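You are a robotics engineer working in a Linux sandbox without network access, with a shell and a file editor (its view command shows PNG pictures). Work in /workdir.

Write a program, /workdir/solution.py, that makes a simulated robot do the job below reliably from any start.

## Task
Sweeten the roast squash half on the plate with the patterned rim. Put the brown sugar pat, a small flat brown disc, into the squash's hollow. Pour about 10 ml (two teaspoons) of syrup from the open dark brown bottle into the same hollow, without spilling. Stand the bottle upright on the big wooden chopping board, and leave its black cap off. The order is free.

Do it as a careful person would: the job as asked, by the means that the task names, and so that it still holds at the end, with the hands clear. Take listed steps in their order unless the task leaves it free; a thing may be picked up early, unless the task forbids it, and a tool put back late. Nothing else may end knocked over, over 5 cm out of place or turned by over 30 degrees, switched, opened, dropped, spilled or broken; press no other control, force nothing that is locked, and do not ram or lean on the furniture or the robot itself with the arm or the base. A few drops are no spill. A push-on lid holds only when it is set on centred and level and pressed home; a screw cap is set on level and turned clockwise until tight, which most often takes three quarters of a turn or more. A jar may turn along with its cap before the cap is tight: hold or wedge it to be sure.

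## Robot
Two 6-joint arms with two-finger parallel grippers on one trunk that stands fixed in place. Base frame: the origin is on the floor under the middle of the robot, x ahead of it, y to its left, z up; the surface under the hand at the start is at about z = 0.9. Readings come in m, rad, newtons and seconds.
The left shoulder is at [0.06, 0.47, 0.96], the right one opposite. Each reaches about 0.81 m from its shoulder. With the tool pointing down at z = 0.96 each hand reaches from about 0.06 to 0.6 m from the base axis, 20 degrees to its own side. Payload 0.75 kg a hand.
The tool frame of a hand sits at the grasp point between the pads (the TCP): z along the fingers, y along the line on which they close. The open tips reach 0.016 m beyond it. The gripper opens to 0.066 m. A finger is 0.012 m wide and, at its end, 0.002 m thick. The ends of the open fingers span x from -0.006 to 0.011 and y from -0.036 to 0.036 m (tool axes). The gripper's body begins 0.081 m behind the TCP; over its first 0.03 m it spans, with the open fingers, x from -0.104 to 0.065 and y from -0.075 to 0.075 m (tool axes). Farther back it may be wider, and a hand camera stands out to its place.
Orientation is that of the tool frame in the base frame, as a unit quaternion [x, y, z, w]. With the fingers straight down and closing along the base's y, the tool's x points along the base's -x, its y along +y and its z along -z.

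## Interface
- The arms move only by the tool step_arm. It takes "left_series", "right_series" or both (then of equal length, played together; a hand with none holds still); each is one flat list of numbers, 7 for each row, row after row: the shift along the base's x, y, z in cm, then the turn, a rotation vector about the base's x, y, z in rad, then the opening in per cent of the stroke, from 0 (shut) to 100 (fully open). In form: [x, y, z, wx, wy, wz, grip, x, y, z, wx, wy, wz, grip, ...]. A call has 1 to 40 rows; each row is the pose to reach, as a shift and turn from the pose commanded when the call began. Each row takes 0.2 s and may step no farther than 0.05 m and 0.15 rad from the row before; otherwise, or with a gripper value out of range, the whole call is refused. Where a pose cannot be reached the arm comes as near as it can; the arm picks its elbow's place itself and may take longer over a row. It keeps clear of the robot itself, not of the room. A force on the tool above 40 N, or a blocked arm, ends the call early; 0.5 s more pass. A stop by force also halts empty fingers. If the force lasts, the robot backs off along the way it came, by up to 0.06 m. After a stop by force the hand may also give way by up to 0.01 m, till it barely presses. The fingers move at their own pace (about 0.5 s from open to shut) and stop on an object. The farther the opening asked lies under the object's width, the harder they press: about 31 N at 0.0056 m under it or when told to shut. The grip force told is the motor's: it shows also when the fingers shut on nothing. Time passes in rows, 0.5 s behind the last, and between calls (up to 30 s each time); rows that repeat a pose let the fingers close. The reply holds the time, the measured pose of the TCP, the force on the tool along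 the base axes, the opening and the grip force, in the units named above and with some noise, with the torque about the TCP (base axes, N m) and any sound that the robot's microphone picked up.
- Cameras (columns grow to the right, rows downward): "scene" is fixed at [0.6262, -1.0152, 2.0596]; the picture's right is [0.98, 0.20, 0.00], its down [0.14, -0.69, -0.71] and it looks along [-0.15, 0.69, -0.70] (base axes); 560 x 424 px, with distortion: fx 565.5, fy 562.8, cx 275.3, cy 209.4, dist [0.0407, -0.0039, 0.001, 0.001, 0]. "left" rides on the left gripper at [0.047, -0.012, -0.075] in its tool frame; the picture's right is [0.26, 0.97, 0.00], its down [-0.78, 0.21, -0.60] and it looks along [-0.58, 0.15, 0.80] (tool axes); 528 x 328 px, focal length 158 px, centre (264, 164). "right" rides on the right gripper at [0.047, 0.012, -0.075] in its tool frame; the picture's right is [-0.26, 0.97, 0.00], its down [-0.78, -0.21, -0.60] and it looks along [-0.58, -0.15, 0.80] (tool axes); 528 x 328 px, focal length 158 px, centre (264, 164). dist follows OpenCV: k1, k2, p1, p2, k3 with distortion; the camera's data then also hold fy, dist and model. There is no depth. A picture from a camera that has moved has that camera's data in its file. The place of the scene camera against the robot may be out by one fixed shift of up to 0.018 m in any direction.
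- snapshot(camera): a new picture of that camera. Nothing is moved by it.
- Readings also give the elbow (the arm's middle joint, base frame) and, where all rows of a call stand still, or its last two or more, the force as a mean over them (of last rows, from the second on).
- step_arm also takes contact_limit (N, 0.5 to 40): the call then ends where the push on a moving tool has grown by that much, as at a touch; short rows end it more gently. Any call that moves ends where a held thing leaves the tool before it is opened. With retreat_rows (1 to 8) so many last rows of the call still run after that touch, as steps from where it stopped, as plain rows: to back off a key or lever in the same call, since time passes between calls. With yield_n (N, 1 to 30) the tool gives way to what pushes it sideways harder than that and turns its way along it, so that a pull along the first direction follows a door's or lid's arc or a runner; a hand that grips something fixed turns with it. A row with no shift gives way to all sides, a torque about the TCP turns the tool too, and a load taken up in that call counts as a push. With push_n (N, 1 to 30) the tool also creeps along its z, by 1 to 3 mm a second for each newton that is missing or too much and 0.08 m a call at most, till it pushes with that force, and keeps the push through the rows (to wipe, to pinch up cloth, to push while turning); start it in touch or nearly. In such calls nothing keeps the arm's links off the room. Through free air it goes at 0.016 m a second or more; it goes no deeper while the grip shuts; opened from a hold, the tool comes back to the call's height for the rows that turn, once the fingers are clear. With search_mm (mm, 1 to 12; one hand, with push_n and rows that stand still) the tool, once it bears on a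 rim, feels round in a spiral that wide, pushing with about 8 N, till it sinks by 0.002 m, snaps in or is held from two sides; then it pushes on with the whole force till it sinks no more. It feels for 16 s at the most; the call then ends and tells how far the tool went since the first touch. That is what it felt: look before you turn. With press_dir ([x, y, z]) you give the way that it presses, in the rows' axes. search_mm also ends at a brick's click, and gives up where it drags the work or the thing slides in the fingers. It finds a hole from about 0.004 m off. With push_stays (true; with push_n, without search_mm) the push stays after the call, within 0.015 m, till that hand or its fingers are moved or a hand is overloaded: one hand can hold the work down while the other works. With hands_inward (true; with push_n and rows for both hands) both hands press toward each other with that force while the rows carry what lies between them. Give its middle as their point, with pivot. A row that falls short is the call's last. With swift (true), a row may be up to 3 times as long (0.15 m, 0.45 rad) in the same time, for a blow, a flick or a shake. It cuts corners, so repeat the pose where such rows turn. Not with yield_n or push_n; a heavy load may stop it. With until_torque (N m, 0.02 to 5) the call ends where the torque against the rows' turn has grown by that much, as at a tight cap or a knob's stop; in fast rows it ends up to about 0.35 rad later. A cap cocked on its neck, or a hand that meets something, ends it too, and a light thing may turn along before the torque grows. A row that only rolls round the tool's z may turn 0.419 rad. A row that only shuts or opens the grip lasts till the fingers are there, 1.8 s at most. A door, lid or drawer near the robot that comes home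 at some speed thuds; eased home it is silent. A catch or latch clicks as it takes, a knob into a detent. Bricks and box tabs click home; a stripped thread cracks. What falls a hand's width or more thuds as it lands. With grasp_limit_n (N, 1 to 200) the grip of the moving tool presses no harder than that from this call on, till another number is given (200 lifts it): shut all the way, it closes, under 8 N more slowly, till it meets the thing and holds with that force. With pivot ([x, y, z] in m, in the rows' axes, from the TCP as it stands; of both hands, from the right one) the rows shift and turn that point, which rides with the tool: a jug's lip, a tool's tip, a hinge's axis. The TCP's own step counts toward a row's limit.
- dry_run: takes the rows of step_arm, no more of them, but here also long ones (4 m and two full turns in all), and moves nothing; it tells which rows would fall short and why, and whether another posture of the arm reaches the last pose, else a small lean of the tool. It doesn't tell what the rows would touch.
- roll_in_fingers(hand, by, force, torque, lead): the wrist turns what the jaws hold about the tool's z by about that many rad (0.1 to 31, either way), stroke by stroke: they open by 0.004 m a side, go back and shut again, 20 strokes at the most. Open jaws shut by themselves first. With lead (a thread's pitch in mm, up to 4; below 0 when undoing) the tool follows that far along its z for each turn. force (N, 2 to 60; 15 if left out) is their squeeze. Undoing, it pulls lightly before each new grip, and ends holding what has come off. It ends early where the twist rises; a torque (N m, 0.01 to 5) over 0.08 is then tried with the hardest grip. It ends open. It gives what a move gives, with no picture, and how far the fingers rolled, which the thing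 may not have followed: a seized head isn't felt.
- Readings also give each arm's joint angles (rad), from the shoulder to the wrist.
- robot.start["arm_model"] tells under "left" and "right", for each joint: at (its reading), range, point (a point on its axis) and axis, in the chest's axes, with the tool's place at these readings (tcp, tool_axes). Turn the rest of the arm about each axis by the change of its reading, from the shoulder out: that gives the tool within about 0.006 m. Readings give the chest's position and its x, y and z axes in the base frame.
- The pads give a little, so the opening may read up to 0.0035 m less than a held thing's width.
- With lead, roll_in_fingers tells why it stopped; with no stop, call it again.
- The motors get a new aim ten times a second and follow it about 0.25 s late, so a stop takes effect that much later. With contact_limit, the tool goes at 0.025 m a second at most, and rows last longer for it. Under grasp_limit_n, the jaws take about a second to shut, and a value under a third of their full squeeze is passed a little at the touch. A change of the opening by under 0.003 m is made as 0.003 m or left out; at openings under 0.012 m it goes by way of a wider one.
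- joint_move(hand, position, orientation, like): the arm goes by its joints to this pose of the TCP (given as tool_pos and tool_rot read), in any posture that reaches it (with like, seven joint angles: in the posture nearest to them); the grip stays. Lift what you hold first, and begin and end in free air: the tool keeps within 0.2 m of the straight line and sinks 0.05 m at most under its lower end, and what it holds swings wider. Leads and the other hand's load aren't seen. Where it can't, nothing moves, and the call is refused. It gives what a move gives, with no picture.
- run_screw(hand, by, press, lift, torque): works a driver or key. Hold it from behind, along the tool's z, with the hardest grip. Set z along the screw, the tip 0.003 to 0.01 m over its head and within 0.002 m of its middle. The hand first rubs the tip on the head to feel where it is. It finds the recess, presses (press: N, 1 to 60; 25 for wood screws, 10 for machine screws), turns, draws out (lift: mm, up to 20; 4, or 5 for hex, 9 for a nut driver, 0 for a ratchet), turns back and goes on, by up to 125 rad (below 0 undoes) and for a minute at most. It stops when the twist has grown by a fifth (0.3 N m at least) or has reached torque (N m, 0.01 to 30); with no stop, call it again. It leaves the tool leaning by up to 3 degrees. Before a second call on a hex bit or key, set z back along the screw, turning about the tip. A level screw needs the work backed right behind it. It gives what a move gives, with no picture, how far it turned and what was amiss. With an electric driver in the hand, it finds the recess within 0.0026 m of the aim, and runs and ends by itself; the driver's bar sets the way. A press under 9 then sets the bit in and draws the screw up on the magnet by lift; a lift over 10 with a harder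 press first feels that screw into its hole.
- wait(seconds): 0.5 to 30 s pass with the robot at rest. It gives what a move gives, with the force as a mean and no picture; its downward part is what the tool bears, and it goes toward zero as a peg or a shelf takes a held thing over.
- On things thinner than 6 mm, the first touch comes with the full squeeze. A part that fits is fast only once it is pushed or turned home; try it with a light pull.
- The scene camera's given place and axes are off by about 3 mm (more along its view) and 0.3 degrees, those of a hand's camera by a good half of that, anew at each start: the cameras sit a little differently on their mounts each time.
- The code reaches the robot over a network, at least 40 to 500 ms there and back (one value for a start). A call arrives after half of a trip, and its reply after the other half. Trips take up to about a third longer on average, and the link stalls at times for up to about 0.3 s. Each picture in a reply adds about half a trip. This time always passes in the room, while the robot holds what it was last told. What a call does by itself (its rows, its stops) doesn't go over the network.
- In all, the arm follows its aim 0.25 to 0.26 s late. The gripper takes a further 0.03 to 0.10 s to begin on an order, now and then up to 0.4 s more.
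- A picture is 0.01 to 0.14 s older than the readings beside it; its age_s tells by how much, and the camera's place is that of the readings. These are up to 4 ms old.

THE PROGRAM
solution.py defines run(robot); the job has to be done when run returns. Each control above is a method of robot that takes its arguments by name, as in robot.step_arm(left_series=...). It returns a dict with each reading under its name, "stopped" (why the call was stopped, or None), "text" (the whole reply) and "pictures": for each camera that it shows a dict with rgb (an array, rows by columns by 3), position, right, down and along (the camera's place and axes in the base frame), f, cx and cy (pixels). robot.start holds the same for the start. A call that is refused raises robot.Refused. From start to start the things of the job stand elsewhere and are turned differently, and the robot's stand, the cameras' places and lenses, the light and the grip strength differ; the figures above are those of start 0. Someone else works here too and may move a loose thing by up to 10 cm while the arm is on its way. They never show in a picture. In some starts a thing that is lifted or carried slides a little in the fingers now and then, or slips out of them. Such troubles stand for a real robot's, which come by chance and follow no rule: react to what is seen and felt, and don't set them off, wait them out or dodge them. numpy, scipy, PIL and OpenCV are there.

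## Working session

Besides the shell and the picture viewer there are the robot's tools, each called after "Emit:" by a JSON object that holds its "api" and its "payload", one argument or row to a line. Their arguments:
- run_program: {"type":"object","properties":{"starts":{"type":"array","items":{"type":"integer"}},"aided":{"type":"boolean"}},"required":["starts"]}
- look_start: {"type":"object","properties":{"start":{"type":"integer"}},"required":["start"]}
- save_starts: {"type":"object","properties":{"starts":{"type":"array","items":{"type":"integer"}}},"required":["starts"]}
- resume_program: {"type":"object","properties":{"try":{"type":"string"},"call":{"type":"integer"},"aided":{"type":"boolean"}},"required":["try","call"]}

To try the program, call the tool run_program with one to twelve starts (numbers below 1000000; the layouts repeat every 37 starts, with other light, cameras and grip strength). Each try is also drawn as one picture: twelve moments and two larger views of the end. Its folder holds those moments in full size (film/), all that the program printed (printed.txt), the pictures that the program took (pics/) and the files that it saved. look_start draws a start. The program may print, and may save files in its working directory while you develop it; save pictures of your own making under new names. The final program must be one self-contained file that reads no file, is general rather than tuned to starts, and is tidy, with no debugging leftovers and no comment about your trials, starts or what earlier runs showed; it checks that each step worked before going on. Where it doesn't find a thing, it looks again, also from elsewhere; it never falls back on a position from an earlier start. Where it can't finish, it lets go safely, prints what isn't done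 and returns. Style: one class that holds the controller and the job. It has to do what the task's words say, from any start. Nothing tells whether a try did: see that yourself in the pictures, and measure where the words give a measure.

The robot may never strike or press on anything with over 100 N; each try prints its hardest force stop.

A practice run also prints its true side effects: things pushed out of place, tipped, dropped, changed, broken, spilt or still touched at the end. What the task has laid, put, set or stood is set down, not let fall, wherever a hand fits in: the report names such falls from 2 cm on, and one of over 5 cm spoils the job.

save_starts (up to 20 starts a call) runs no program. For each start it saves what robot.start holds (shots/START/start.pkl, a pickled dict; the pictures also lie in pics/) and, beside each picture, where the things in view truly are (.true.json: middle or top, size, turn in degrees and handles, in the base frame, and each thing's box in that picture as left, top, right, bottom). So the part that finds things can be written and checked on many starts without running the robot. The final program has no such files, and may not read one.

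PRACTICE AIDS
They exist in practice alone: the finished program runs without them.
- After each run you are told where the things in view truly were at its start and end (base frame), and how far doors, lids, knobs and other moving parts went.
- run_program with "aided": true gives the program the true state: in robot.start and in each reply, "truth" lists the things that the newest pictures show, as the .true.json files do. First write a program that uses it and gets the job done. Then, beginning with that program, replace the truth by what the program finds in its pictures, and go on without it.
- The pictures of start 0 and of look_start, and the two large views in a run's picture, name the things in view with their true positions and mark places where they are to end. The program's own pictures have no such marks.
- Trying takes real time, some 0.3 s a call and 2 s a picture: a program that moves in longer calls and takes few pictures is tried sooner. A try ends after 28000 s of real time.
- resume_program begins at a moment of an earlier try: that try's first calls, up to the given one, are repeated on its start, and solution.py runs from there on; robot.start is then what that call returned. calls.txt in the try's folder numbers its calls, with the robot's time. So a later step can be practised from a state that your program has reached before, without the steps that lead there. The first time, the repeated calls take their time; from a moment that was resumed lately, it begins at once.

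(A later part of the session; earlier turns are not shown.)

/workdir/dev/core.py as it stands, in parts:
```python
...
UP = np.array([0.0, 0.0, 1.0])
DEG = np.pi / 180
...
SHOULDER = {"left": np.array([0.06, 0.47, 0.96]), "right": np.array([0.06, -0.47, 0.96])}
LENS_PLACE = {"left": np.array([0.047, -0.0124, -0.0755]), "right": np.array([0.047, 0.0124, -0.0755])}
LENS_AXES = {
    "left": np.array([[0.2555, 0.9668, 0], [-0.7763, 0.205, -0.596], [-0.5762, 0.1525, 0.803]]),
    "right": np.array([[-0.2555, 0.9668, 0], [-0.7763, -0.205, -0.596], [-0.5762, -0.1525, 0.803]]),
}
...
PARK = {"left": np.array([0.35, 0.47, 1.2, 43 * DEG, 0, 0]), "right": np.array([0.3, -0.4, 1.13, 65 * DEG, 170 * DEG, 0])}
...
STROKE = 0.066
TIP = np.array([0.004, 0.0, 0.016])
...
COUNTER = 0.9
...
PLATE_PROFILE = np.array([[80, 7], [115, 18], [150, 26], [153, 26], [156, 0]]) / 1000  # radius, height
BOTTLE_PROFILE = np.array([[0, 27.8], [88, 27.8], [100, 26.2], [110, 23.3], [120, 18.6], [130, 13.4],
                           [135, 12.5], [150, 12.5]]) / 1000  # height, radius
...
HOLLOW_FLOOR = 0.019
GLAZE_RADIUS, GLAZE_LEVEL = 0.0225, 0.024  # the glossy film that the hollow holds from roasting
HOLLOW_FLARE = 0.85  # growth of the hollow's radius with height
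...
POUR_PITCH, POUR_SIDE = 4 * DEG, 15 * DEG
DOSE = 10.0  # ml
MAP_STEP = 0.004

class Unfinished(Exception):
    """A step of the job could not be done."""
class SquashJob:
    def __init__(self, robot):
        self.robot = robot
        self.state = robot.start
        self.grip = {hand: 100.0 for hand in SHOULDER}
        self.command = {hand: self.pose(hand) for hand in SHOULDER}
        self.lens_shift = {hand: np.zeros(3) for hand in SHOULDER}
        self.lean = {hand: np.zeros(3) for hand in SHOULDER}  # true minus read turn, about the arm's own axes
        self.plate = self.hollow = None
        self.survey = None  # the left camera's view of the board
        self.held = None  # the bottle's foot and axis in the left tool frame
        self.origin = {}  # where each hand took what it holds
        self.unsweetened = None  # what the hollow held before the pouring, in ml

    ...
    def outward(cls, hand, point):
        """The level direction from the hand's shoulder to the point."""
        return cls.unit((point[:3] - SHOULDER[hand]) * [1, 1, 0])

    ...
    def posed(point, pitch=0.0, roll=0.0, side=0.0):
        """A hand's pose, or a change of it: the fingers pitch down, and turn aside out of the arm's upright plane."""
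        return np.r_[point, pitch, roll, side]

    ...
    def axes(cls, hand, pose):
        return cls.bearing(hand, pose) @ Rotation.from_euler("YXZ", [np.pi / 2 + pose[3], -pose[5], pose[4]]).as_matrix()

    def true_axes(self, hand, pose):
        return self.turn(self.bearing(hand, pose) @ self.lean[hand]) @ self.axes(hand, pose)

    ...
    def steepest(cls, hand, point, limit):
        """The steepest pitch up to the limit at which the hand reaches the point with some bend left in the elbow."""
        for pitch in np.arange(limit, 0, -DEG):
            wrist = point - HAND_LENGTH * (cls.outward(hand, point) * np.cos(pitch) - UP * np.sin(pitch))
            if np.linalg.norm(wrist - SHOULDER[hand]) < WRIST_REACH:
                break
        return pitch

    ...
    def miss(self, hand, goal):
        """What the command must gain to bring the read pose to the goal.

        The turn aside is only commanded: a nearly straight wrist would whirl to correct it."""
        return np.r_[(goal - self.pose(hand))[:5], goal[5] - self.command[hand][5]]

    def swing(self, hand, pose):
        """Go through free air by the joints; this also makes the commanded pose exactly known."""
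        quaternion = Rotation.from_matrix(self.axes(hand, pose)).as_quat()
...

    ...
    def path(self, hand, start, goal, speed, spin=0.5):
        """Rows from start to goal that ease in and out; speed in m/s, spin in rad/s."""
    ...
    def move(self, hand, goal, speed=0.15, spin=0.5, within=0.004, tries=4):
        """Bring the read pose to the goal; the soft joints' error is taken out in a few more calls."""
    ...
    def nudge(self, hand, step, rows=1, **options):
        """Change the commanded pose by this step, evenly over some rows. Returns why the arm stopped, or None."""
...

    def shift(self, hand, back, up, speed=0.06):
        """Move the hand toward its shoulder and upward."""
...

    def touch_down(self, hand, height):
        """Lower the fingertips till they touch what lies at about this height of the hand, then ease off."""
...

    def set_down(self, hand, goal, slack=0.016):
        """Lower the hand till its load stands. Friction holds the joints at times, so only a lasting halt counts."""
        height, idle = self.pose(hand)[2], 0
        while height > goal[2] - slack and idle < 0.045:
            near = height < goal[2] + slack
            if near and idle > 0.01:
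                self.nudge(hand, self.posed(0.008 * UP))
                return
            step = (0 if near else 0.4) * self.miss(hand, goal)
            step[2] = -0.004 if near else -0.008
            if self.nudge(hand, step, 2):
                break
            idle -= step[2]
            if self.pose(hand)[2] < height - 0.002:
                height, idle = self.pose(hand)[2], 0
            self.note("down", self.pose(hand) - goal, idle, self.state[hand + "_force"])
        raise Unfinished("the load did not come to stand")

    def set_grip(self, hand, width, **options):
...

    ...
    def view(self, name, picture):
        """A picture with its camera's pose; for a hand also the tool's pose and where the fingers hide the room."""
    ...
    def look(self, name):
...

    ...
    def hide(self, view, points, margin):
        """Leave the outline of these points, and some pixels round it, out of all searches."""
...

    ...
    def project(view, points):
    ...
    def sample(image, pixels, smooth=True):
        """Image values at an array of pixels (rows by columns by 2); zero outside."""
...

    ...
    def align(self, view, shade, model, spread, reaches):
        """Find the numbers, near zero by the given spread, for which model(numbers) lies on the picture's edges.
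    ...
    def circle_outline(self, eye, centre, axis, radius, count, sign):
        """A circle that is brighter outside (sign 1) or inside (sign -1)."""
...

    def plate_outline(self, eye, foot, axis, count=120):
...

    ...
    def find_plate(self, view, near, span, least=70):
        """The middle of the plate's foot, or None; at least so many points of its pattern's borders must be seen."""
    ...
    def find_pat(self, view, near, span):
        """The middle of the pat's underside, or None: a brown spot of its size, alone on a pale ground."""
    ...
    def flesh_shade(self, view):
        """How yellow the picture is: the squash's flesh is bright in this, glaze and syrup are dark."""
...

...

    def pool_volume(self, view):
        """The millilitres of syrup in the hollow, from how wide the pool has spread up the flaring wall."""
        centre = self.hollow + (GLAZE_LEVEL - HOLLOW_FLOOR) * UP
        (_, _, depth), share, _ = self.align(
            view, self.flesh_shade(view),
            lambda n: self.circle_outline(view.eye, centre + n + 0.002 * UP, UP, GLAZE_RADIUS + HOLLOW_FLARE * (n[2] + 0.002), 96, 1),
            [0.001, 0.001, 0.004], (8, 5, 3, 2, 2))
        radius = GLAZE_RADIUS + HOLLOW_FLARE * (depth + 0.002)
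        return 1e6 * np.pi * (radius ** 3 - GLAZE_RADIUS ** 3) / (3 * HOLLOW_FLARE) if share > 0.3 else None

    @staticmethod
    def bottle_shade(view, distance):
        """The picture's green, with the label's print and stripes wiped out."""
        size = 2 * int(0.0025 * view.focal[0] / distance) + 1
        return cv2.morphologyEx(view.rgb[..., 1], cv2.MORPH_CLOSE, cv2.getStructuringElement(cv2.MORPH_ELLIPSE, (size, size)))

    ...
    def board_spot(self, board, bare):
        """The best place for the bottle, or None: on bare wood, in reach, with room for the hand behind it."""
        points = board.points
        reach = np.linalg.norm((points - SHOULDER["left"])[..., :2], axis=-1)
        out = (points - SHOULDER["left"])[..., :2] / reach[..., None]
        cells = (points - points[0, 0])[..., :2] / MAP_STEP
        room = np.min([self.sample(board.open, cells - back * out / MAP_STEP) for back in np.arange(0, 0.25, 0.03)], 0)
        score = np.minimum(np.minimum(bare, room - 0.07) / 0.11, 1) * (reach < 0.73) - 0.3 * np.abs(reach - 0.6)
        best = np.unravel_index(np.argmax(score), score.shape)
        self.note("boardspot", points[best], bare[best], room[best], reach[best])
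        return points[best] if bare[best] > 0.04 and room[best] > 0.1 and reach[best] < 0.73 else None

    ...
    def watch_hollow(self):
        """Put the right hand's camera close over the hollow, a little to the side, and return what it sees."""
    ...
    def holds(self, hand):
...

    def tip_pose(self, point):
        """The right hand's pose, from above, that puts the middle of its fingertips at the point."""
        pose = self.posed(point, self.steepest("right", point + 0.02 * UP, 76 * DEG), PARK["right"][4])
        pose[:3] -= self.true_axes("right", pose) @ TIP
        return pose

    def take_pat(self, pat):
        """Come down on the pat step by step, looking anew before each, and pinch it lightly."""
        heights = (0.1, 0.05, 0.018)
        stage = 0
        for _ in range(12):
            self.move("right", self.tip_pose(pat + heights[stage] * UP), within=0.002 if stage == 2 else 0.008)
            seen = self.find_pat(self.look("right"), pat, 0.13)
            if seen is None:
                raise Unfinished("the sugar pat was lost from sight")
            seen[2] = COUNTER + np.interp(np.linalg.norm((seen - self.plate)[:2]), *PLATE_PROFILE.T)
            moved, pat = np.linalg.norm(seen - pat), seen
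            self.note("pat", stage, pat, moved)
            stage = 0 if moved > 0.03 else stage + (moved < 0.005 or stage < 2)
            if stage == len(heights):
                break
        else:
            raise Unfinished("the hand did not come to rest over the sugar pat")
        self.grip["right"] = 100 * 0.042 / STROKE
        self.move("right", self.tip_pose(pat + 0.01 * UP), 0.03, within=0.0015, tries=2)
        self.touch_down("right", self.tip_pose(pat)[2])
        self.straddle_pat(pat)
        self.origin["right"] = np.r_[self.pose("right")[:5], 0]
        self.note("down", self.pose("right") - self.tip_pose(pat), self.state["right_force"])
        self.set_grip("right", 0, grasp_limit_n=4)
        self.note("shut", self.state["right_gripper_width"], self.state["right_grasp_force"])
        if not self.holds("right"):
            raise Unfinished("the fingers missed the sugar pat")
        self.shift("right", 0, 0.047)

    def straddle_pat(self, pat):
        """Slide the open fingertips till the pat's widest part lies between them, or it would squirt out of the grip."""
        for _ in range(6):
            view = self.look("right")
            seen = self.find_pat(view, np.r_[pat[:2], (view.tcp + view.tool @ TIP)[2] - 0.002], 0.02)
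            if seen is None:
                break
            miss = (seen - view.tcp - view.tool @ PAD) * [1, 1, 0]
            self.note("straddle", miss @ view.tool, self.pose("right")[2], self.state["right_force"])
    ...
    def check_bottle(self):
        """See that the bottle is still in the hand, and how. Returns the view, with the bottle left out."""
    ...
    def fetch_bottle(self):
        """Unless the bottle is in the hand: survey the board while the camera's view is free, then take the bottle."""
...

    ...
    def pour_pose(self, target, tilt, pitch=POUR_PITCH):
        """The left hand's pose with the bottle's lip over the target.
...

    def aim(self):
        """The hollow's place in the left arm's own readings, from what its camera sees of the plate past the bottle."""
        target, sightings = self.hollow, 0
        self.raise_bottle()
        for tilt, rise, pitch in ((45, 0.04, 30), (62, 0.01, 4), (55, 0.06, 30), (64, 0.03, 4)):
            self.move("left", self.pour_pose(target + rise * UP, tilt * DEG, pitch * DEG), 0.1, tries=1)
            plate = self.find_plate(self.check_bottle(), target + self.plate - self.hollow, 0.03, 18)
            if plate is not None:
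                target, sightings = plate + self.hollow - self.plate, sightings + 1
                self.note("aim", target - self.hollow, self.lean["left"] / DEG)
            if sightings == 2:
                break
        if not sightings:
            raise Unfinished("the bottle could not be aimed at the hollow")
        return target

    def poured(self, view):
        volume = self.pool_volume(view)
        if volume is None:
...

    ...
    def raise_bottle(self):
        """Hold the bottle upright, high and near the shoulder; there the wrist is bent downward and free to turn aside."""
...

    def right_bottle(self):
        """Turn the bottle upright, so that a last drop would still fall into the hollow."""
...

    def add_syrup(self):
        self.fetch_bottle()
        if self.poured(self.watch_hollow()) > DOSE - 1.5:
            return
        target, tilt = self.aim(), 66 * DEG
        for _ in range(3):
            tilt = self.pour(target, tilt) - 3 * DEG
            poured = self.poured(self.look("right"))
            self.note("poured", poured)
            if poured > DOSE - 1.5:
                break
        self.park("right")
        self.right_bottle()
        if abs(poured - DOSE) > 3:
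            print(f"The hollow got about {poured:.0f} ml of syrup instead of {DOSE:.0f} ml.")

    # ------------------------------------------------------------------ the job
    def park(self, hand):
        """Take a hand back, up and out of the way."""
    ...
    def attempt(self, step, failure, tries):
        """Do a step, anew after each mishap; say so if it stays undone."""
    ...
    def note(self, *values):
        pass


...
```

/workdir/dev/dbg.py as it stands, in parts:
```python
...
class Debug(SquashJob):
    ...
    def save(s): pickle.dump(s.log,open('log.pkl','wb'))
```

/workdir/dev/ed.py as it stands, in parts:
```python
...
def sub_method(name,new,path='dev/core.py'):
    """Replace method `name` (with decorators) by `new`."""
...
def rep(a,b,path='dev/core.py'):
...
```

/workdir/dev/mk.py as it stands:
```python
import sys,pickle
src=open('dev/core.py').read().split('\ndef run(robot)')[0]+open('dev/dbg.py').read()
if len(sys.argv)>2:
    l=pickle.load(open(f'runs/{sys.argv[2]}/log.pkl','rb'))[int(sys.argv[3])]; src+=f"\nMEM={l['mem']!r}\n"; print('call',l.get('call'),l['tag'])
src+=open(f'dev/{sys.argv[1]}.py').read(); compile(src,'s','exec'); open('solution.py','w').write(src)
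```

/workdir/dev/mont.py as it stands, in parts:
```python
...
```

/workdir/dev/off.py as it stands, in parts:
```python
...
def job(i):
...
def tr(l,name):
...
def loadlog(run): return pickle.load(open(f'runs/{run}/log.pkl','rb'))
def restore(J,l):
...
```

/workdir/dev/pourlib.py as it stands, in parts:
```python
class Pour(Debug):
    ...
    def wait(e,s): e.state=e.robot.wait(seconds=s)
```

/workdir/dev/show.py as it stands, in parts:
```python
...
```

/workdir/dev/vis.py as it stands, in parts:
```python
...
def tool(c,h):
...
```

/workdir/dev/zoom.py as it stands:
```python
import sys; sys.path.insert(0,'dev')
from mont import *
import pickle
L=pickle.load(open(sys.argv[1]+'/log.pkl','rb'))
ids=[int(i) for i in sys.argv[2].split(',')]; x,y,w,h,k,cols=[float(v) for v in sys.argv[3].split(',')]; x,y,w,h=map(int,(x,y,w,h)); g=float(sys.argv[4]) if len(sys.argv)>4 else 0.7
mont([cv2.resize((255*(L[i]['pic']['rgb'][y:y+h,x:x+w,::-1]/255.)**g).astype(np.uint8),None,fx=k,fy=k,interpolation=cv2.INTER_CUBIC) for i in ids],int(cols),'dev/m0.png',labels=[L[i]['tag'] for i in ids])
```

View /workdir/dev/m0.png

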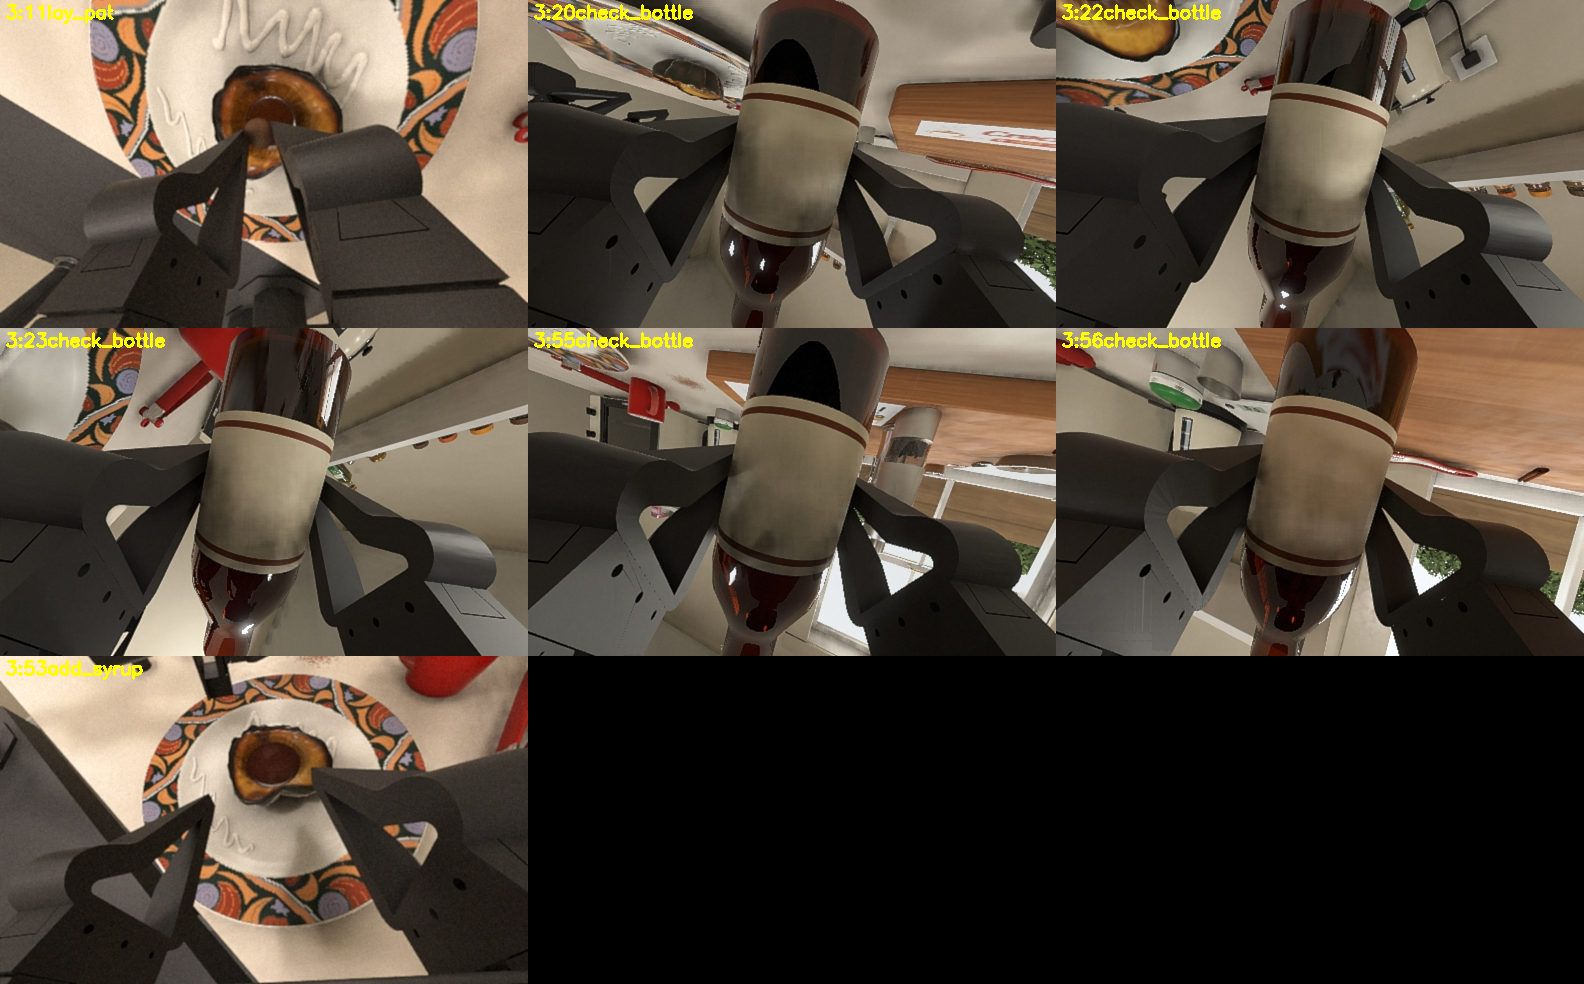

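```bash
cd /workdir; cat > dev/t5.py <<'E'
from off import *
L=loadlog('030_start3'); J,s,T=job(3); l=L[23]; v0=restore(J,l)
J.lean['left']=np.zeros(3)
hol=np.array([.41,-.15,.919])
for pitch in (4,15,25):
  for tilt in (40,50,62):
    row=[]
    for back in (0,.03,.06,.09):
      for rise in (0.0,0.03):
        p=J.pour_pose(hol+rise*UP-back*J.outward('left',hol),tilt*DEG,pitch*DEG); A=J.axes('left',p)
        ax=LENS_AXES['left']@A.T
        pic=dict(l['pic'],position=p[:3]+A@LENS_PLACE['left'],right=ax[0],down=ax[1],along=ax[2])
        v=J.view('left',pic)
        foot,axis=v.tcp+v.tool@J.held.foot,v.tool@J.held.axis
        J.hide(v,np.concatenate([J.circle_outline(v.eye,foot+h*axis,axis,r,16,1)[0] for h,r in BOTTLE_PROFILE]),6)
        o=J.plate_outline(v.eye,hol-.019*UP,UP)[0]
        row.append(int(J.sample(v.clear,J.project(v,o)[None],False).sum()))
    print(pitch,tilt,row, round(np.linalg.norm(p[:3]-.2*A[:,2]-SHOULDER['left']),3))
E
cd /workdir; PYTHONPATH=dev python3 dev/t5.py; grep -h "plate left" runs/030*/notes.txt
```

```text
[111.3 c79 p25] plate left [ 0.4226 -0.0408  0.8924] 0.8889 56
[116.4 c82 p26] plate left [ 0.4307 -0.0497  0.9067] 1.0 31
[106.8 c71 p24] plate left [ 0.412  -0.0395  0.8971] 0.9697 64
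[112.1 c74 p25] plate left [ 0.4267 -0.0373  0.9   ] 0.9118 31
[78.6 c61 p22] plate left [ 0.4195 -0.1479  0.8939] 0.9595 71
[83.4 c64 p23] plate left [ 0.4193 -0.1498  0.9001] 0.9688 31Traceback (most recent call last):
  File "/workdir/dev/t5.py", line 1, in <module>
    from off import *
  File "/workdir/dev/off.py", line 3, in <module>
    import numpy as np, cv2
ModuleNotFoundError: No module named 'cv2'
```

```bash
cd /workdir; python3 dev/t5.py
```

```text
4 40 [11, 0, 24, 0, 41, 10, 55, 17] 0.483
4 50 [36, 12, 47, 28, 58, 44, 68, 58] 0.477
4 62 [34, 34, 40, 39, 47, 45, 54, 53] 0.473
15 40 [53, 33, 65, 50, 70, 66, 79, 81] 0.483
15 50 [46, 46, 52, 59, 60, 63, 57, 70] 0.481
15 62 [36, 38, 40, 44, 47, 48, 57, 54] 0.48
25 40 [59, 68, 55, 74, 41, 77, 27, 82] 0.49
25 50 [37, 52, 32, 56, 28, 50, 26, 44] 0.491
25 62 [35, 39, 30, 41, 35, 48, 41, 52] 0.494
```

```bash
cd /workdir; for r in 3 12 19; do grep -E "\] (bottle [34]|aim|held)" runs/030_start$r/notes.txt | cut -c1-150; done; python3 - <<'E'
import sys; sys.path.insert(0,'dev')
from off import *
for r in (3,12,19):
    L=loadlog(f'030_start{r}')
    print(r,[(l['tag'],tr(l,'maple syrup bottle').get('tilt')) for l in L if 'check' in l['tag'] and tr(l,'maple syrup bottle')])
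E
```

```text
[63.0 c50 p18] bottle 3 [0.386  0.1113 0.8964] [ 0.0029 -0.0012 -0.0001] 0.0013 [ 2.8114 -0.4055  0.    ]
[64.9 c52 p19] bottle 4 [0.3852 0.1115 0.8964] [ 0.0013  0.0007 -0.0002] 0.0014 [ 3.3401 -0.9364  0.    ]
[69.8 c56 p20] held 0.5526 42 [0.0496 0.0007 0.0162] [-0.9035 -0.0276 -0.4275]
[78.6 c61 p22] held 0.7368 56 [0.0475 0.0008 0.0188] [-0.8802  0.0093 -0.4744]
[78.6 c61 p22] aim [ 0.0091 -0.0001 -0.0098] [ 3.0088 -0.365   0.    ]
[83.4 c64 p23] held 0.6316 48 [0.0471 0.0007 0.0193] [-0.8747  0.0021 -0.4847]
[83.4 c64 p23] aim [ 0.0094 -0.0018 -0.0031] [2.7577 0.3443 0.    ]
[137.5 c134 p55] held 0.5938 38 [0.0476 0.0003 0.0213] [-0.8212 -0.0293 -0.5698]
[146.8 c140 p56] held 0.7971 55 [0.0514 0.0021 0.0169] [-0.8698 -0.0421 -0.4915]
[93.4 c68 p21] bottle 3 [0.443  0.2333 0.8934] [-0.0008 -0.0027 -0.0009] 0.0027 [-2.4336 -1.768   0.    ]
[95.4 c70 p22] bottle 4 [0.4421 0.2337 0.8936] [ 0.0013 -0.0014 -0.0006] 0.0004 [-2.0318 -1.9058  0.    ]
[101.2 c74 p23] held 0.6522 45 [ 0.0488 -0.0011  0.0183] [-0.8539  0.0189 -0.52  ]
[111.3 c79 p25] held 0.7059 48 [ 0.0519 -0.0006  0.0184] [-0.8514  0.0408 -0.5229]
[111.3 c79 p25] aim [ 0.0192 -0.0021  0.0005] [-1.883  -2.1035  0.    ]
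[116.4 c82 p26] held 0.7015 47 [ 0.0521 -0.0008  0.0182] [-0.853   0.0389 -0.5205]
[116.4 c82 p26] aim [ 0.0221 -0.0094  0.0174] [-2.8391 -0.3641  0.    ]
[191.3 c155 p59] held 0.6269 42 [ 0.0514 -0.0005  0.019 ] [-0.8437  0.0276 -0.5361]
[195.9 c157 p60] held 0.791 53 [0.0516 0.0007 0.0188] [-0.8453  0.0189 -0.5338]
[87.7 c60 p20] bottle 3 [0.4898 0.1772 0.9007] [ 0.0007 -0.0003 -0.0019] 0.0002 [0.3879 0.8785 0.    ]
[90.2 c62 p21] bottle 4 [0.4883 0.1773 0.901 ] [ 0.0015 -0.0009 -0.0016] 0.0001 [0.4008 0.5295 0.    ]
[96.4 c66 p22] held 0.6027 44 [ 0.0444 -0.0007  0.0198] [-0.8612  0.0017 -0.5082]
[106.8 c71 p24] held 0.6667 50 [0.0449 0.0011 0.0194] [-0.8636  0.0007 -0.5041]
[106.8 c71 p24] aim [ 0.0076  0.0061 -0.0035] [ 0.8386 -0.6428  0.    ]
[112.1 c74 p25] held 0.6533 49 [0.0458 0.0008 0.0184] [-0.8741  0.0001 -0.4857]
[112.1 c74 p25] aim [0.0183 0.0109 0.0001] [ 0.899 -0.301  0.   ]
[205.2 c162 p65] held 0.6712 49 [ 0.0451 -0.0004  0.0193] [-0.8644  0.0089 -0.5027]
[211.2 c164 p66] held 0.6849 50 [ 0.0462 -0.001   0.0183] [-0.8673  0.0183 -0.4974]
3 [('20check_bottle', 0), ('22check_bottle', 43), ('23check_bottle', 63), ('55check_bottle', 4), ('56check_bottle', 4)]
12 [('23check_bottle', 1), ('25check_bottle', 44), ('26check_bottle', 60), ('59check_bottle', 3), ('60check_bottle', 2)]
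19 [('22check_bottle', 1), ('24check_bottle', 47), ('25check_bottle', 61), ('65check_bottle', 0), ('66check_bottle', 2)]
```

```bash
cd /workdir; cat > dev/e31.py <<'E'
import sys; sys.path.insert(0,'dev')
from ed import *
rep("self.unsweetened = None  # what the hollow held before the pouring, in ml","self.dose = 0.0  # ml poured so far")
rep("DOSE = 10.0  # ml\n","DOSE, LEAST_DOSE = 10.0, 8.5  # ml\n")
sub_method('aim','''
    def aim(self):
        """The hollow's place in the left arm's own readings, from what its camera sees of the plate past the bottle."""
        target, sightings = self.hollow, 0
        self.raise_bottle()
        for back, tilt, pitch in ((0.07, 42, 16), (0.05, 54, 4), (0.09, 44, 20), (0.07, 58, 4)):
            point = target - back * self.outward("left", target) + 0.01 * UP
            self.move("left", self.pour_pose(point, tilt * DEG, pitch * DEG), 0.1, tries=1)
            plate = self.find_plate(self.check_bottle(), target + self.plate - self.hollow, 0.03, 22)
            if plate is not None:
                target, sightings = plate + self.hollow - self.plate, sightings + 1
                self.note("aim", target - self.hollow, self.lean["left"] / DEG)
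            if sightings == 2:
                break
        if not sightings:
            raise Unfinished("the bottle could not be aimed at the hollow")
        return target
''')
sub_method('poured','')
sub_method('pool_volume','''
    def pool_volume(self, view):
        """The millilitres of syrup in the hollow, from how wide the pool has spread up the flaring wall."""
        def edge(numbers):
            surface = self.hollow + numbers + (GLAZE_LEVEL - HOLLOW_FLOOR + 0.002) * UP
            return self.circle_outline(view.eye, surface, UP, radius(numbers), 96, 1)

        def radius(numbers):
            return GLAZE_RADIUS + HOLLOW_FLARE * (numbers[2] + 0.002)

        found, share, _ = self.align(view, self.flesh_shade(view), edge, [0.001, 0.001, 0.004], (8, 5, 3, 2, 2))
        if share < 0.3:
            raise Unfinished("the pool of syrup was lost from sight")
        return 1e6 * np.pi * (radius(found) ** 3 - GLAZE_RADIUS ** 3) / (3 * HOLLOW_FLARE)
''')
sub_method('pour','''
    def pour(self, target, tilt, dry):
        """Tilt on from here in small, steady steps till the dose is all but there, then tilt back.

        The pool would measure dry with nothing poured. Returns the greatest tilt."""
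        def lean_to(goal, rows):
            return self.nudge("left", self.pour_pose(target, goal) - self.pour_pose(target, tilt), rows)

        self.move("left", self.pour_pose(target, tilt), 0.05, 0.25, within=0.003)
        first, gain = self.dose, 0
        try:
            while self.dose + 1.7 * max(gain, 0) + 0.4 < DOSE:
                step = DEG * (0.5 if self.dose > first + 0.5 else np.interp(tilt / DEG, (74, 82), (2, 0.5)))
                if tilt > 115 * DEG:
                    raise Unfinished("the bottle is empty")
                stopped = lean_to(tilt + step, 1)
                tilt += step
                if stopped or not self.holds("left"):
                    raise Unfinished(stopped or "the bottle slipped out of the fingers")
                gain = self.pool_volume(self.look("right")) - dry - self.dose
                self.dose += gain
                self.note("pour", tilt / DEG, self.dose)
        finally:
            self.dose += max(gain, 0)
            lean_to(tilt - 12 * DEG, 3)
        self.state = self.robot.wait(seconds=1.5)
        self.dose = self.pool_volume(self.look("right")) - dry
        self.note("poured", self.dose)
        return tilt
''')
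sub_method('add_syrup','''
    def add_syrup(self):
        if self.dose > LEAST_DOSE:
            return
        self.fetch_bottle()
        dry = self.pool_volume(self.watch_hollow()) - self.dose
        target, tilt = self.aim(), 66 * DEG
        for _ in range(3):
            tilt = self.pour(target, tilt, dry) - 3 * DEG
            if self.dose > LEAST_DOSE:
                break
        self.park("right")
        self.right_bottle()
        if abs(self.dose - DOSE) > 3:
            print(f"Not done: the hollow got about {self.dose:.0f} ml of syrup instead of {DOSE:.0f} ml.")
''')
rep('''        score = np.minimum(np.minimum(bare, room - 0.07) / 0.11, 1) * (reach < 0.73) - 0.3 * np.abs(reach - 0.6)
        best = np.unravel_index(np.argmax(score), score.shape)
        self.note("boardspot", points[best], bare[best], room[best], reach[best])
        return points[best] if bare[best] > 0.04 and room[best] > 0.1 and reach[best] < 0.73 else None''',
'''        fit = (bare > 0.04) & (room > 0.1) & (reach < 0.73)
        score = np.minimum(np.minimum(bare, room - 0.07), 0.11) - np.interp(reach, (0.4, 0.6, 0.65, 0.73), (0.007, 0, 0.002, 0.06))
        best = np.unravel_index(np.argmax(score + fit), score.shape)
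        self.note("boardspot", points[best], bare[best], room[best], reach[best])
        return points[best] if fit[best] else None''')
sub_method('set_down','''
    def set_down(self, hand, goal, slack=0.016):
        """Lower the hand till its load stands. Friction holds the joints at times, so only a lasting halt counts."""
        height, idle = self.pose(hand)[2], 0
        while height > goal[2] - slack and idle < 0.045:
            near = height < goal[2] + slack
            if near and idle > 0.01:
                self.nudge(hand, self.posed(0.008 * UP))
                return
            step = (0 if near else 0.4) * self.miss(hand, goal)
            step[2] = -0.004 if near else -0.008
            self.nudge(hand, step, 2)
            idle -= step[2]
            if self.pose(hand)[2] < height - 0.002:
                height, idle = self.pose(hand)[2], 0
            self.note("down", self.pose(hand) - goal, idle, self.state[hand + "_force"])
        raise Unfinished("the load did not come to stand")
''')
sub_method('tip_pose','''
    def tip_pose(self, point, back=0.0, pitch=76 * DEG):
        """The right hand's pose, from above, with the middle of its fingertips this far short of the point."""
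        pose = self.posed(point, self.steepest("right", point + 0.02 * UP, pitch), PARK["right"][4])
        pose[:3] -= self.true_axes("right", pose) @ (TIP + back * UP)
        return pose
''')
sub_method('take_pat','''
    def take_pat(self, pat):
        """Come down on the pat step by step, looking anew before each, and pinch it lightly.

        Where the squash overhangs it, the hand comes at a slant."""
        distances = (0.1, 0.05, 0.02)
        stage = 0
        for _ in range(12):
            overhung = np.linalg.norm((pat - self.hollow)[:2]) < 0.085
            pitch = (56 if overhung else 76) * DEG
            self.move("right", self.tip_pose(pat, distances[stage], pitch), within=0.002 if stage == 2 else 0.008)
            seen = self.find_pat(self.look("right"), pat, 0.13)
            if seen is not None:
                seen[2] = COUNTER + np.interp(np.linalg.norm((seen - self.plate)[:2]), *PLATE_PROFILE.T)
            elif overhung and stage:
                seen = pat
            else:
                raise Unfinished("the sugar pat was lost from sight")
            moved, pat = np.linalg.norm(seen - pat), seen
            self.note("pat", stage, pat, moved)
            stage = 0 if moved > 0.03 else stage + (moved < 0.005 or stage < 2)
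            if stage == len(distances):
                break
            self.grip["right"] = 100 * (0.042 if stage == 2 else STROKE) / STROKE
        else:
            raise Unfinished("the hand did not come to rest over the sugar pat")
        goal = self.tip_pose(pat + 0.003 * self.outward("right", pat), 0, pitch)
        self.move("right", goal + self.posed(0.01 * UP), 0.03, within=0.0015, tries=2)
        self.touch_down("right", goal[2])
        self.straddle_pat(pat)
        self.origin["right"] = goal
        self.set_grip("right", 0, grasp_limit_n=4)
        self.note("shut", self.state["right_gripper_width"], self.state["right_grasp_force"])
        if not self.holds("right"):
            raise Unfinished("the fingers missed the sugar pat")
        self.shift("right", 0.04 * overhung, 0.04)
''')
E
python3 dev/e31.py; cat > dev/x5.py <<'E'
def run(robot):
    e=Debug(robot)
    try:
        e.grip['right']=0; e.lens_shift=pickle.loads(MEM)['lens_shift']
        e.set_grip('right',STROKE); e.swing('right',PARK['right']); e.swing('left',PARK['left'])
        e.attempt(e.add_pat,'pat',3)
    finally: e.save()
E
sed -n 18,30p runs/029_start19/calls.txt; python3 dev/mk.py x5 029_start19 9
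```

```text
18 29.1 s step_arm
19 30.1 s step_arm
20 33.4 s step_arm
21 35.4 s step_arm
22 38.8 s step_arm
23 41.3 s step_arm
24 43.8 s step_arm
25 45.5 s step_arm
26 47.9 s step_arm
27 50.7 s step_arm
28 53.2 s step_arm
29 54.6 s step_arm
30 56.0 s step_arm
call 33 9watch_hollow
```

Emit:
{"api": "resume_program", "payload": {
  "try": "029_start19",
  "call": 33,
  "aided": true
}}

```text
start 19: the program ran to its end; ended at 187 s after 68 calls; force stops 0; side effects: sugar pat was dropped, not set down; brown sugar pat was let fall 6 cm into its place; picture: runs/031_start19/film.png
truly, at the start (base frame, m): brown sugar pat middle [0.303, -0.321, 0.905], turned 86.0 degrees; squash top [0.41, -0.05, 0.919], turned -90.0 degrees; maple syrup bottle middle [0.478, 0.167, 0.975], turned 85.0 degrees; roast squash half middle [0.406, -0.057, 0.927], turned -90.0 degrees; butcher block board middle [0.774, 0.483, 0.919], turned -90.0 degrees; patterned plate middle [0.41, -0.05, 0.913], turned -90.0 degrees; syrup bottle cap middle [0.45, 0.3, 0.909], turned -90.0 degrees; steel vanilla cup middle [0.615, 0.232, 0.953], turned -90.0 degrees; mug middle [0.66, -0.11, 0.947], turned 110.0 degrees
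truly, at the end (base frame, m): brown sugar pat middle [0.403, -0.098, 0.912], turned -33.0 degrees; squash top [0.41, -0.05, 0.919], turned -90.0 degrees; maple syrup bottle middle [0.478, 0.167, 0.975], turned 85.0 degrees; roast squash half middle [0.406, -0.057, 0.927], turned -90.0 degrees; butcher block board middle [0.774, 0.483, 0.919], turned -90.0 degrees; syrup bottle cap middle [0.45, 0.3, 0.909], turned -90.0 degrees; spice grater middle [0.577, 0.575, 0.947], turned -93.0 degrees; cinnamon stick middle [0.603, 0.387, 0.942], turned -148.0 degrees; top baking cabinet drawer middle [0.477, -0.42, 0.779], slid to 0.0 (shut 0.0, open 0.475); steel vanilla cup middle [0.615, 0.232, 0.953], turned -90.0 degrees; patterned plate middle [0.41, -0.05, 0.913], turned -90.0 degrees
truly, parts that move: top baking cabinet drawer slides from 0 (shut) to 475 (open) mm: 0 at the start, 0 to 0 on the way, 0 at the end; second baking cabinet drawer slides from 0 (shut) to 475 (open) mm: 0 at the start, 0 to 0 on the way, 0 at the end; dial turns from 0 (shut) to 355 (open) degrees: 0 at the start, 0 to 0 on the way, 0 at the end
Not done: pat (the sugar pat was lost from sight).
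```

```bash
cd /workdir; cat runs/031_start19/notes.txt | cut -c1-150 | head -30; python3 dev/show.py 3 1 031_start19:0-5; python3 - <<'E'
import sys; sys.path.insert(0,'dev')
from off import *
L=loadlog('031_start19'); J,s,T=job(19); J.note=pr
for i,l in enumerate(L[:8]):
    if 'take_pat' in l['tag']:
        v=restore(J,l); print(l['tag'],J.find_pat(v,np.array([.403,-.098,.907]),0.03))
E
```

```text
[68.2 c5 p1] plate scene [ 0.4218 -0.0464  0.9078] 0.4 96
[72.2 c7 p2] plate right [ 0.4164 -0.054   0.894 ] 0.9694 222
[77.7 c9 p3] plate right [ 0.4088 -0.0489  0.8987] 0.9759 162
[77.7 c9 p3] hollow [ 0.4113 -0.0493  0.9235] 0.8542 41 0.0004 37 48
[80.5 c11 p4] pat 0 [ 0.4004 -0.1027  0.907 ] 0.0294
[82.3 c13 p5] pat 1 [ 0.3979 -0.1046  0.907 ] 0.0032
[84.1 c15 p6] pat 2 [ 0.3979 -0.1047  0.907 ] 0.0001
[90.4 c19 p6] touch stopped in row 6 (right hand): 0.9251 0.9255 0.9179 [-2.7, -2.6, -2.5]
[92.2 c20 p6] touch stopped in row 5 (right hand): 0.9255 0.9257 0.9179 [-4.5, -3.4, -2.4]
[94.1 c21 p6] touch stopped in row 5 (right hand): 0.9257 0.9258 0.9179 [-3.3, -4.3, -2.4]
[95.4 c22 p6] touch stopped in row 2 (right hand): 0.9258 0.926 0.9179 [-2.3, -2.5, -1.5]
[96.8 c23 p6] touch stopped in row 3 (right hand): 0.926 0.9261 0.9179 [-3.1, -3.8, -1.7]
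[98.2 c24 p6] touch stopped in row 3 (right hand): 0.9261 0.9262 0.9179 [-4.5, -3.5, -2.6]
[99.5 c25 p6] touch stopped in row 2 (right hand): 0.9262 0.9264 0.9179 [-3.1, -3.9, -1.4]
[101.3 c26 p6] touch stopped in row 5 (right hand): 0.9264 0.9264 0.9179 [-2.6, -2.9, -2.0]
[106.7 c29 p7] shut 0.0 4.2
[106.7 c29 p7] TROUBLE add_pat ['the fingers missed the sugar pat']
[128.2 c39 p8] plate right [ 0.4079 -0.0471  0.8998] 0.9605 170
[128.2 c39 p8] hollow [ 0.4087 -0.0481  0.9238] 0.75 36 -0.0004 36 48
[128.2 c39 p8] patspot 1.0924
[141.2 c45 p10] TROUBLE add_pat ['the sugar pat was lost from sight']
[160.5 c55 p11] plate right [ 0.4082 -0.0475  0.8998] 0.9655 168
[160.5 c55 p11] hollow [ 0.4088 -0.0483  0.924 ] 0.7917 38 -0.0005 36 48
[160.5 c55 p11] patspot 1.0904
[173.6 c61 p13] TROUBLE add_pat ['the sugar pat was lost from sight']
     spot [ 0.399  -0.104   0.9115] 0.0187 0.0198 -1.2565 0.2557 0.195 0.5913 0.0154 0.7182
4take_pat [ 0.39907266 -0.10434948  0.907     ]
     spot [ 0.398  -0.105   0.9115] 0.0167 0.0196 -1.1755 0.2789 0.2214 0.594 0.0009 0.6118
5take_pat [ 0.39786719 -0.1049375   0.907     ]
     spot [ 0.398  -0.105   0.9115] 0.0164 0.0197 -1.099 0.2632 0.193 0.5752 0.0 0.5649
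6take_pat [ 0.39781423 -0.10462055  0.907     ]
```

View /workdir/dev/m0.png

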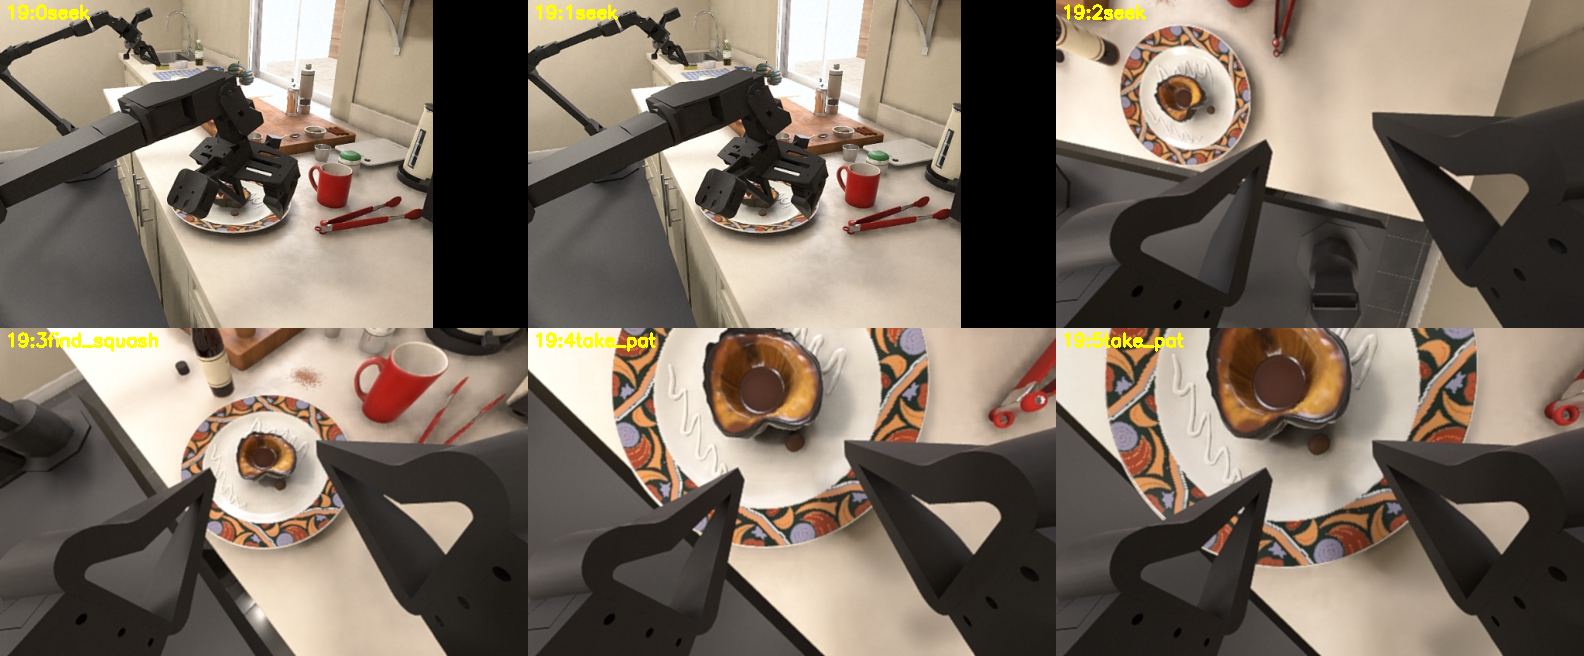

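```bash
cd /workdir; python3 dev/zoom.py runs/031_start19 6,7,8,10 150,20,260,200,1.5,4 0.6; sed -n 14,30p runs/031_start19/moves.txt | cut -c1-140
```

```text
21 94.1 step_arm r nudge 23 [ 0.393 -0.111  0.926] [-3.3, -4.3, -2.4] [0.82 0.2  1.9  0.   0.44 2.96] 0.0421 stopped in row 5 (right hand): 
22 95.4 step_arm r nudge 23 [ 0.393 -0.11   0.926] [-2.3, -2.5, -1.5] [0.82 0.2  1.9  0.   0.45 2.96] 0.0421 stopped in row 2 (right hand): 
23 96.8 step_arm r nudge 24 [ 0.393 -0.11   0.926] [-3.1, -3.8, -1.7] [0.82 0.2  1.9  0.   0.45 2.96] 0.0421 stopped in row 3 (right hand): 
24 98.2 step_arm r nudge 24 [ 0.393 -0.11   0.926] [-4.5, -3.5, -2.6] [0.82 0.2  1.9  0.   0.45 2.96] 0.0421 stopped in row 3 (right hand): 
25 99.5 step_arm r nudge 24 [ 0.393 -0.11   0.926] [-3.1, -3.9, -1.4] [0.82 0.2  1.9  0.   0.45 2.96] 0.0421 stopped in row 2 (right hand): 
26 101.3 step_arm r nudge 24 [ 0.393 -0.11   0.926] [-2.6, -2.9, -2.0] [0.82 0.2  1.9  0.   0.45 2.96] 0.0421 stopped in row 5 (right hand):
27 102.3 step_arm r nudge 1 [ 0.392 -0.111  0.926] [-7.0, -6.4, -4.0] [0.82 0.2  1.89 0.   0.46 2.96] 0.0421 
29 106.7 step_arm r set_grip 3 [ 0.393 -0.112  0.926] [-3.2, -3.9, -2.2] [0.82 0.2  1.89 0.   0.46 2.96] 0.0 
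30 109.1 step_arm r set_grip 3 [ 0.393 -0.112  0.926] [-2.2, -3.9, -0.5] [ 0.82  0.2   1.89 -0.    0.47  2.96] 0.03 
31 110.7 step_arm r move 4 [ 0.369 -0.137  0.963] [9.6, 12.4, -2.6] [0.82 0.04 1.97 0.   0.54 2.96] 0.03 
32 113.6 step_arm r move 10 [ 0.285 -0.226  1.13 ] [1.3, 1.4, -8.4] [ 0.83 -0.44  1.88 -0.    1.13  2.98] 0.03 
33 116.4 step_arm r move 10 [ 0.3   -0.399  1.14 ] [5.9, 2.9, -0.5] [ 0.29 -0.62  1.92 -0.01  1.39  2.98] 0.03 
34 118.9 step_arm r set_grip 3 [ 0.3  -0.4   1.14] [0.4, 2.0, 2.5] [ 0.29 -0.62  1.92 -0.01  1.4   2.98] 0.0659 
35 120.3 step_arm l set_grip 3 [0.352 0.47  1.194] [-0.2, 0.3, 1.0] [-0.   -0.65  1.89  0.01  1.1  -0.01] 0.0659 
36 121.7 step_arm l set_grip 3 [0.352 0.47  1.194] [-0.1, 0.6, -0.1] [-0.   -0.65  1.89  0.01  1.1  -0.01] 0.0659 
37 127.2 step_arm r move 23 [ 0.36  -0.11   0.984] [-6.7, -9.2, 0.2] [ 0.88 -0.02  2.16  0.    0.04  2.95] 0.0659 
38 128.2 step_arm r nudge 1 [ 0.362 -0.102  0.984] [-7.8, -10.0, 0.1] [ 0.88  0.    2.14 -0.02  0.04  2.98] 0.0659 
```

View /workdir/dev/m0.png

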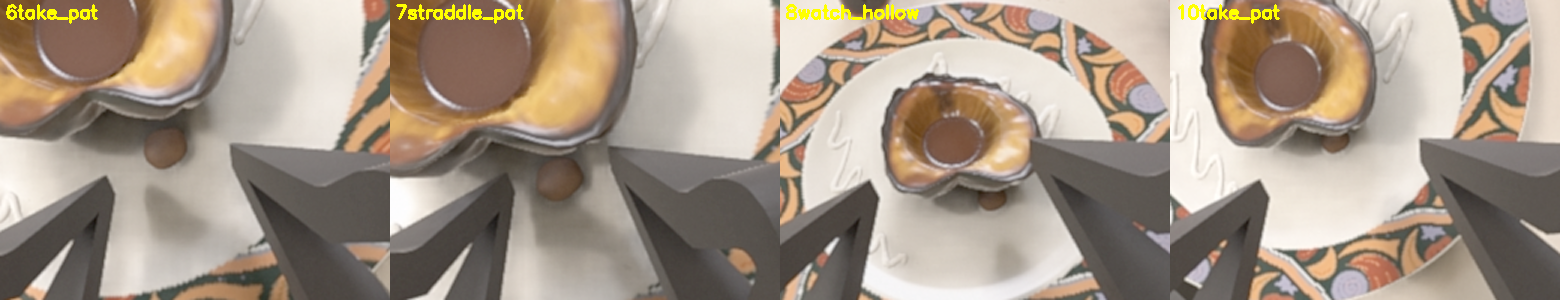

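```bash
cd /workdir; python3 - <<'E'
import sys; sys.path.insert(0,'dev')
from off import *
L=loadlog('031_start19'); J,s,T=job(19); J.note=pr
l=L[7]; v=restore(J,l); print(v.tcp+v.tool@TIP, v.tool[:,1], J.lean['right']/DEG)
for z in (.907,.912):
  print(J.find_pat(v,np.array([.398,-.104,z]),0.02))
E
cat > dev/e32.py <<'E'
import sys; sys.path.insert(0,'dev')
from ed import *
sub_method('tip_pose','''
    def tip_pose(self, point, back=0.0, pitch=76 * DEG):
        """The right hand's pose, from above, with its fingertips level and their middle this far short of the point."""
        pose = self.posed(point, self.steepest("right", point + 0.02 * UP, pitch), PARK["right"][4])
        for _ in range(3):
            pose[5] += self.true_axes("right", pose)[2, 1]
        pose[:3] -= self.true_axes("right", pose) @ (TIP + back * UP)
        return pose
''')
E
python3 dev/e32.py; python3 - <<'E'
import sys; sys.path.insert(0,'dev')
from off import *
J,s,T=job(19)
for p in (56,76):
    q=J.tip_pose(np.array([.4,-.1,.9]),0,p*DEG); print(q, J.true_axes('right',q)[:,1])
E
```

```text
[ 0.39966734 -0.10207092  0.9157933 ] [ 0.8198941  -0.56444905  0.09567877] [ 0.3204209  -0.83724922  0.        ]
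     spot [ 0.398  -0.108   0.9115] 0.0094 0.0173 -0.9136 0.2332 0.2455 0.7322 0.0211 1.2165
None
     spot [ 0.398  -0.108   0.9165] 0.0085 0.0153 -0.9739 0.2149 0.1855 0.6543 0.0317 1.3923
None
[ 0.39370977 -0.11065853  0.91090086  0.97738438  2.96705973  0.11842843] [ 0.85881116 -0.5122919   0.00063867]
[ 0.39583112 -0.10660178  0.91452711  1.32645023  2.96705973  0.04397338] [ 0.84402003 -0.53631166  0.00000386]
```

```bash
cd /workdir; python3 - <<'E'
import sys; sys.path.insert(0,'dev')
from ed import *
rep('pat + 0.003 * self.outward("right", pat), 0, pitch)','pat + (0.006 if overhung else 0.003) * self.outward("right", pat), 0, pitch)')
E
python3 dev/mk.py x5 029_start19 9
```

```text
call 33 9watch_hollow
```

Emit:
{"api": "resume_program", "payload": {
  "try": "029_start19",
  "call": 33,
  "aided": true
}}

```text
start 19: the program ran to its end; ended at 257 s after 117 calls; force stops 0; side effects: sugar pat was dropped, not set down; sugar pat doesn't lie flat; brown sugar pat was let fall 5 cm into its place; picture: runs/032_start19/film.png
truly, at the start (base frame, m): brown sugar pat middle [0.303, -0.321, 0.905], turned 86.0 degrees; squash top [0.41, -0.05, 0.919], turned -90.0 degrees; maple syrup bottle middle [0.478, 0.167, 0.975], turned 85.0 degrees; roast squash half middle [0.406, -0.057, 0.927], turned -90.0 degrees; butcher block board middle [0.774, 0.483, 0.919], turned -90.0 degrees; patterned plate middle [0.41, -0.05, 0.913], turned -90.0 degrees; syrup bottle cap middle [0.45, 0.3, 0.909], turned -90.0 degrees; steel vanilla cup middle [0.615, 0.232, 0.953], turned -90.0 degrees; mug middle [0.66, -0.11, 0.947], turned 110.0 degrees
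truly, at the end (base frame, m): brown sugar pat middle [0.405, -0.058, 0.925], turned -12.0 degrees; squash top [0.41, -0.05, 0.919], turned -89.0 degrees; maple syrup bottle middle [0.478, 0.167, 0.975], turned 85.0 degrees; roast squash half middle [0.406, -0.057, 0.927], turned -89.0 degrees; butcher block board middle [0.774, 0.483, 0.919], turned -90.0 degrees; patterned plate middle [0.41, -0.05, 0.913], turned -90.0 degrees; mug middle [0.66, -0.11, 0.947], turned 110.0 degrees; tongs middle [0.686, -0.221, 0.915], turned 0.0 degrees; syrup bottle cap middle [0.45, 0.3, 0.909], turned -90.0 degrees; spice grater middle [0.577, 0.575, 0.947], turned -93.0 degrees; cinnamon stick middle [0.603, 0.387, 0.942], turned -148.0 degrees; top baking cabinet drawer middle [0.477, -0.42, 0.779], slid to 0.0 (shut 0.0, open 0.475); steel vanilla cup middle [0.615, 0.232, 0.953], turned -90.0 degrees
truly, parts that move: top baking cabinet drawer slides from 0 (shut) to 475 (open) mm: 0 at the start, 0 to 0 on the way, 0 at the end; second baking cabinet drawer slides from 0 (shut) to 475 (open) mm: 0 at the start, 0 to 0 on the way, 0 at the end; dial turns from 0 (shut) to 355 (open) degrees: 0 at the start, 0 to 0 on the way, 0 at the end
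```

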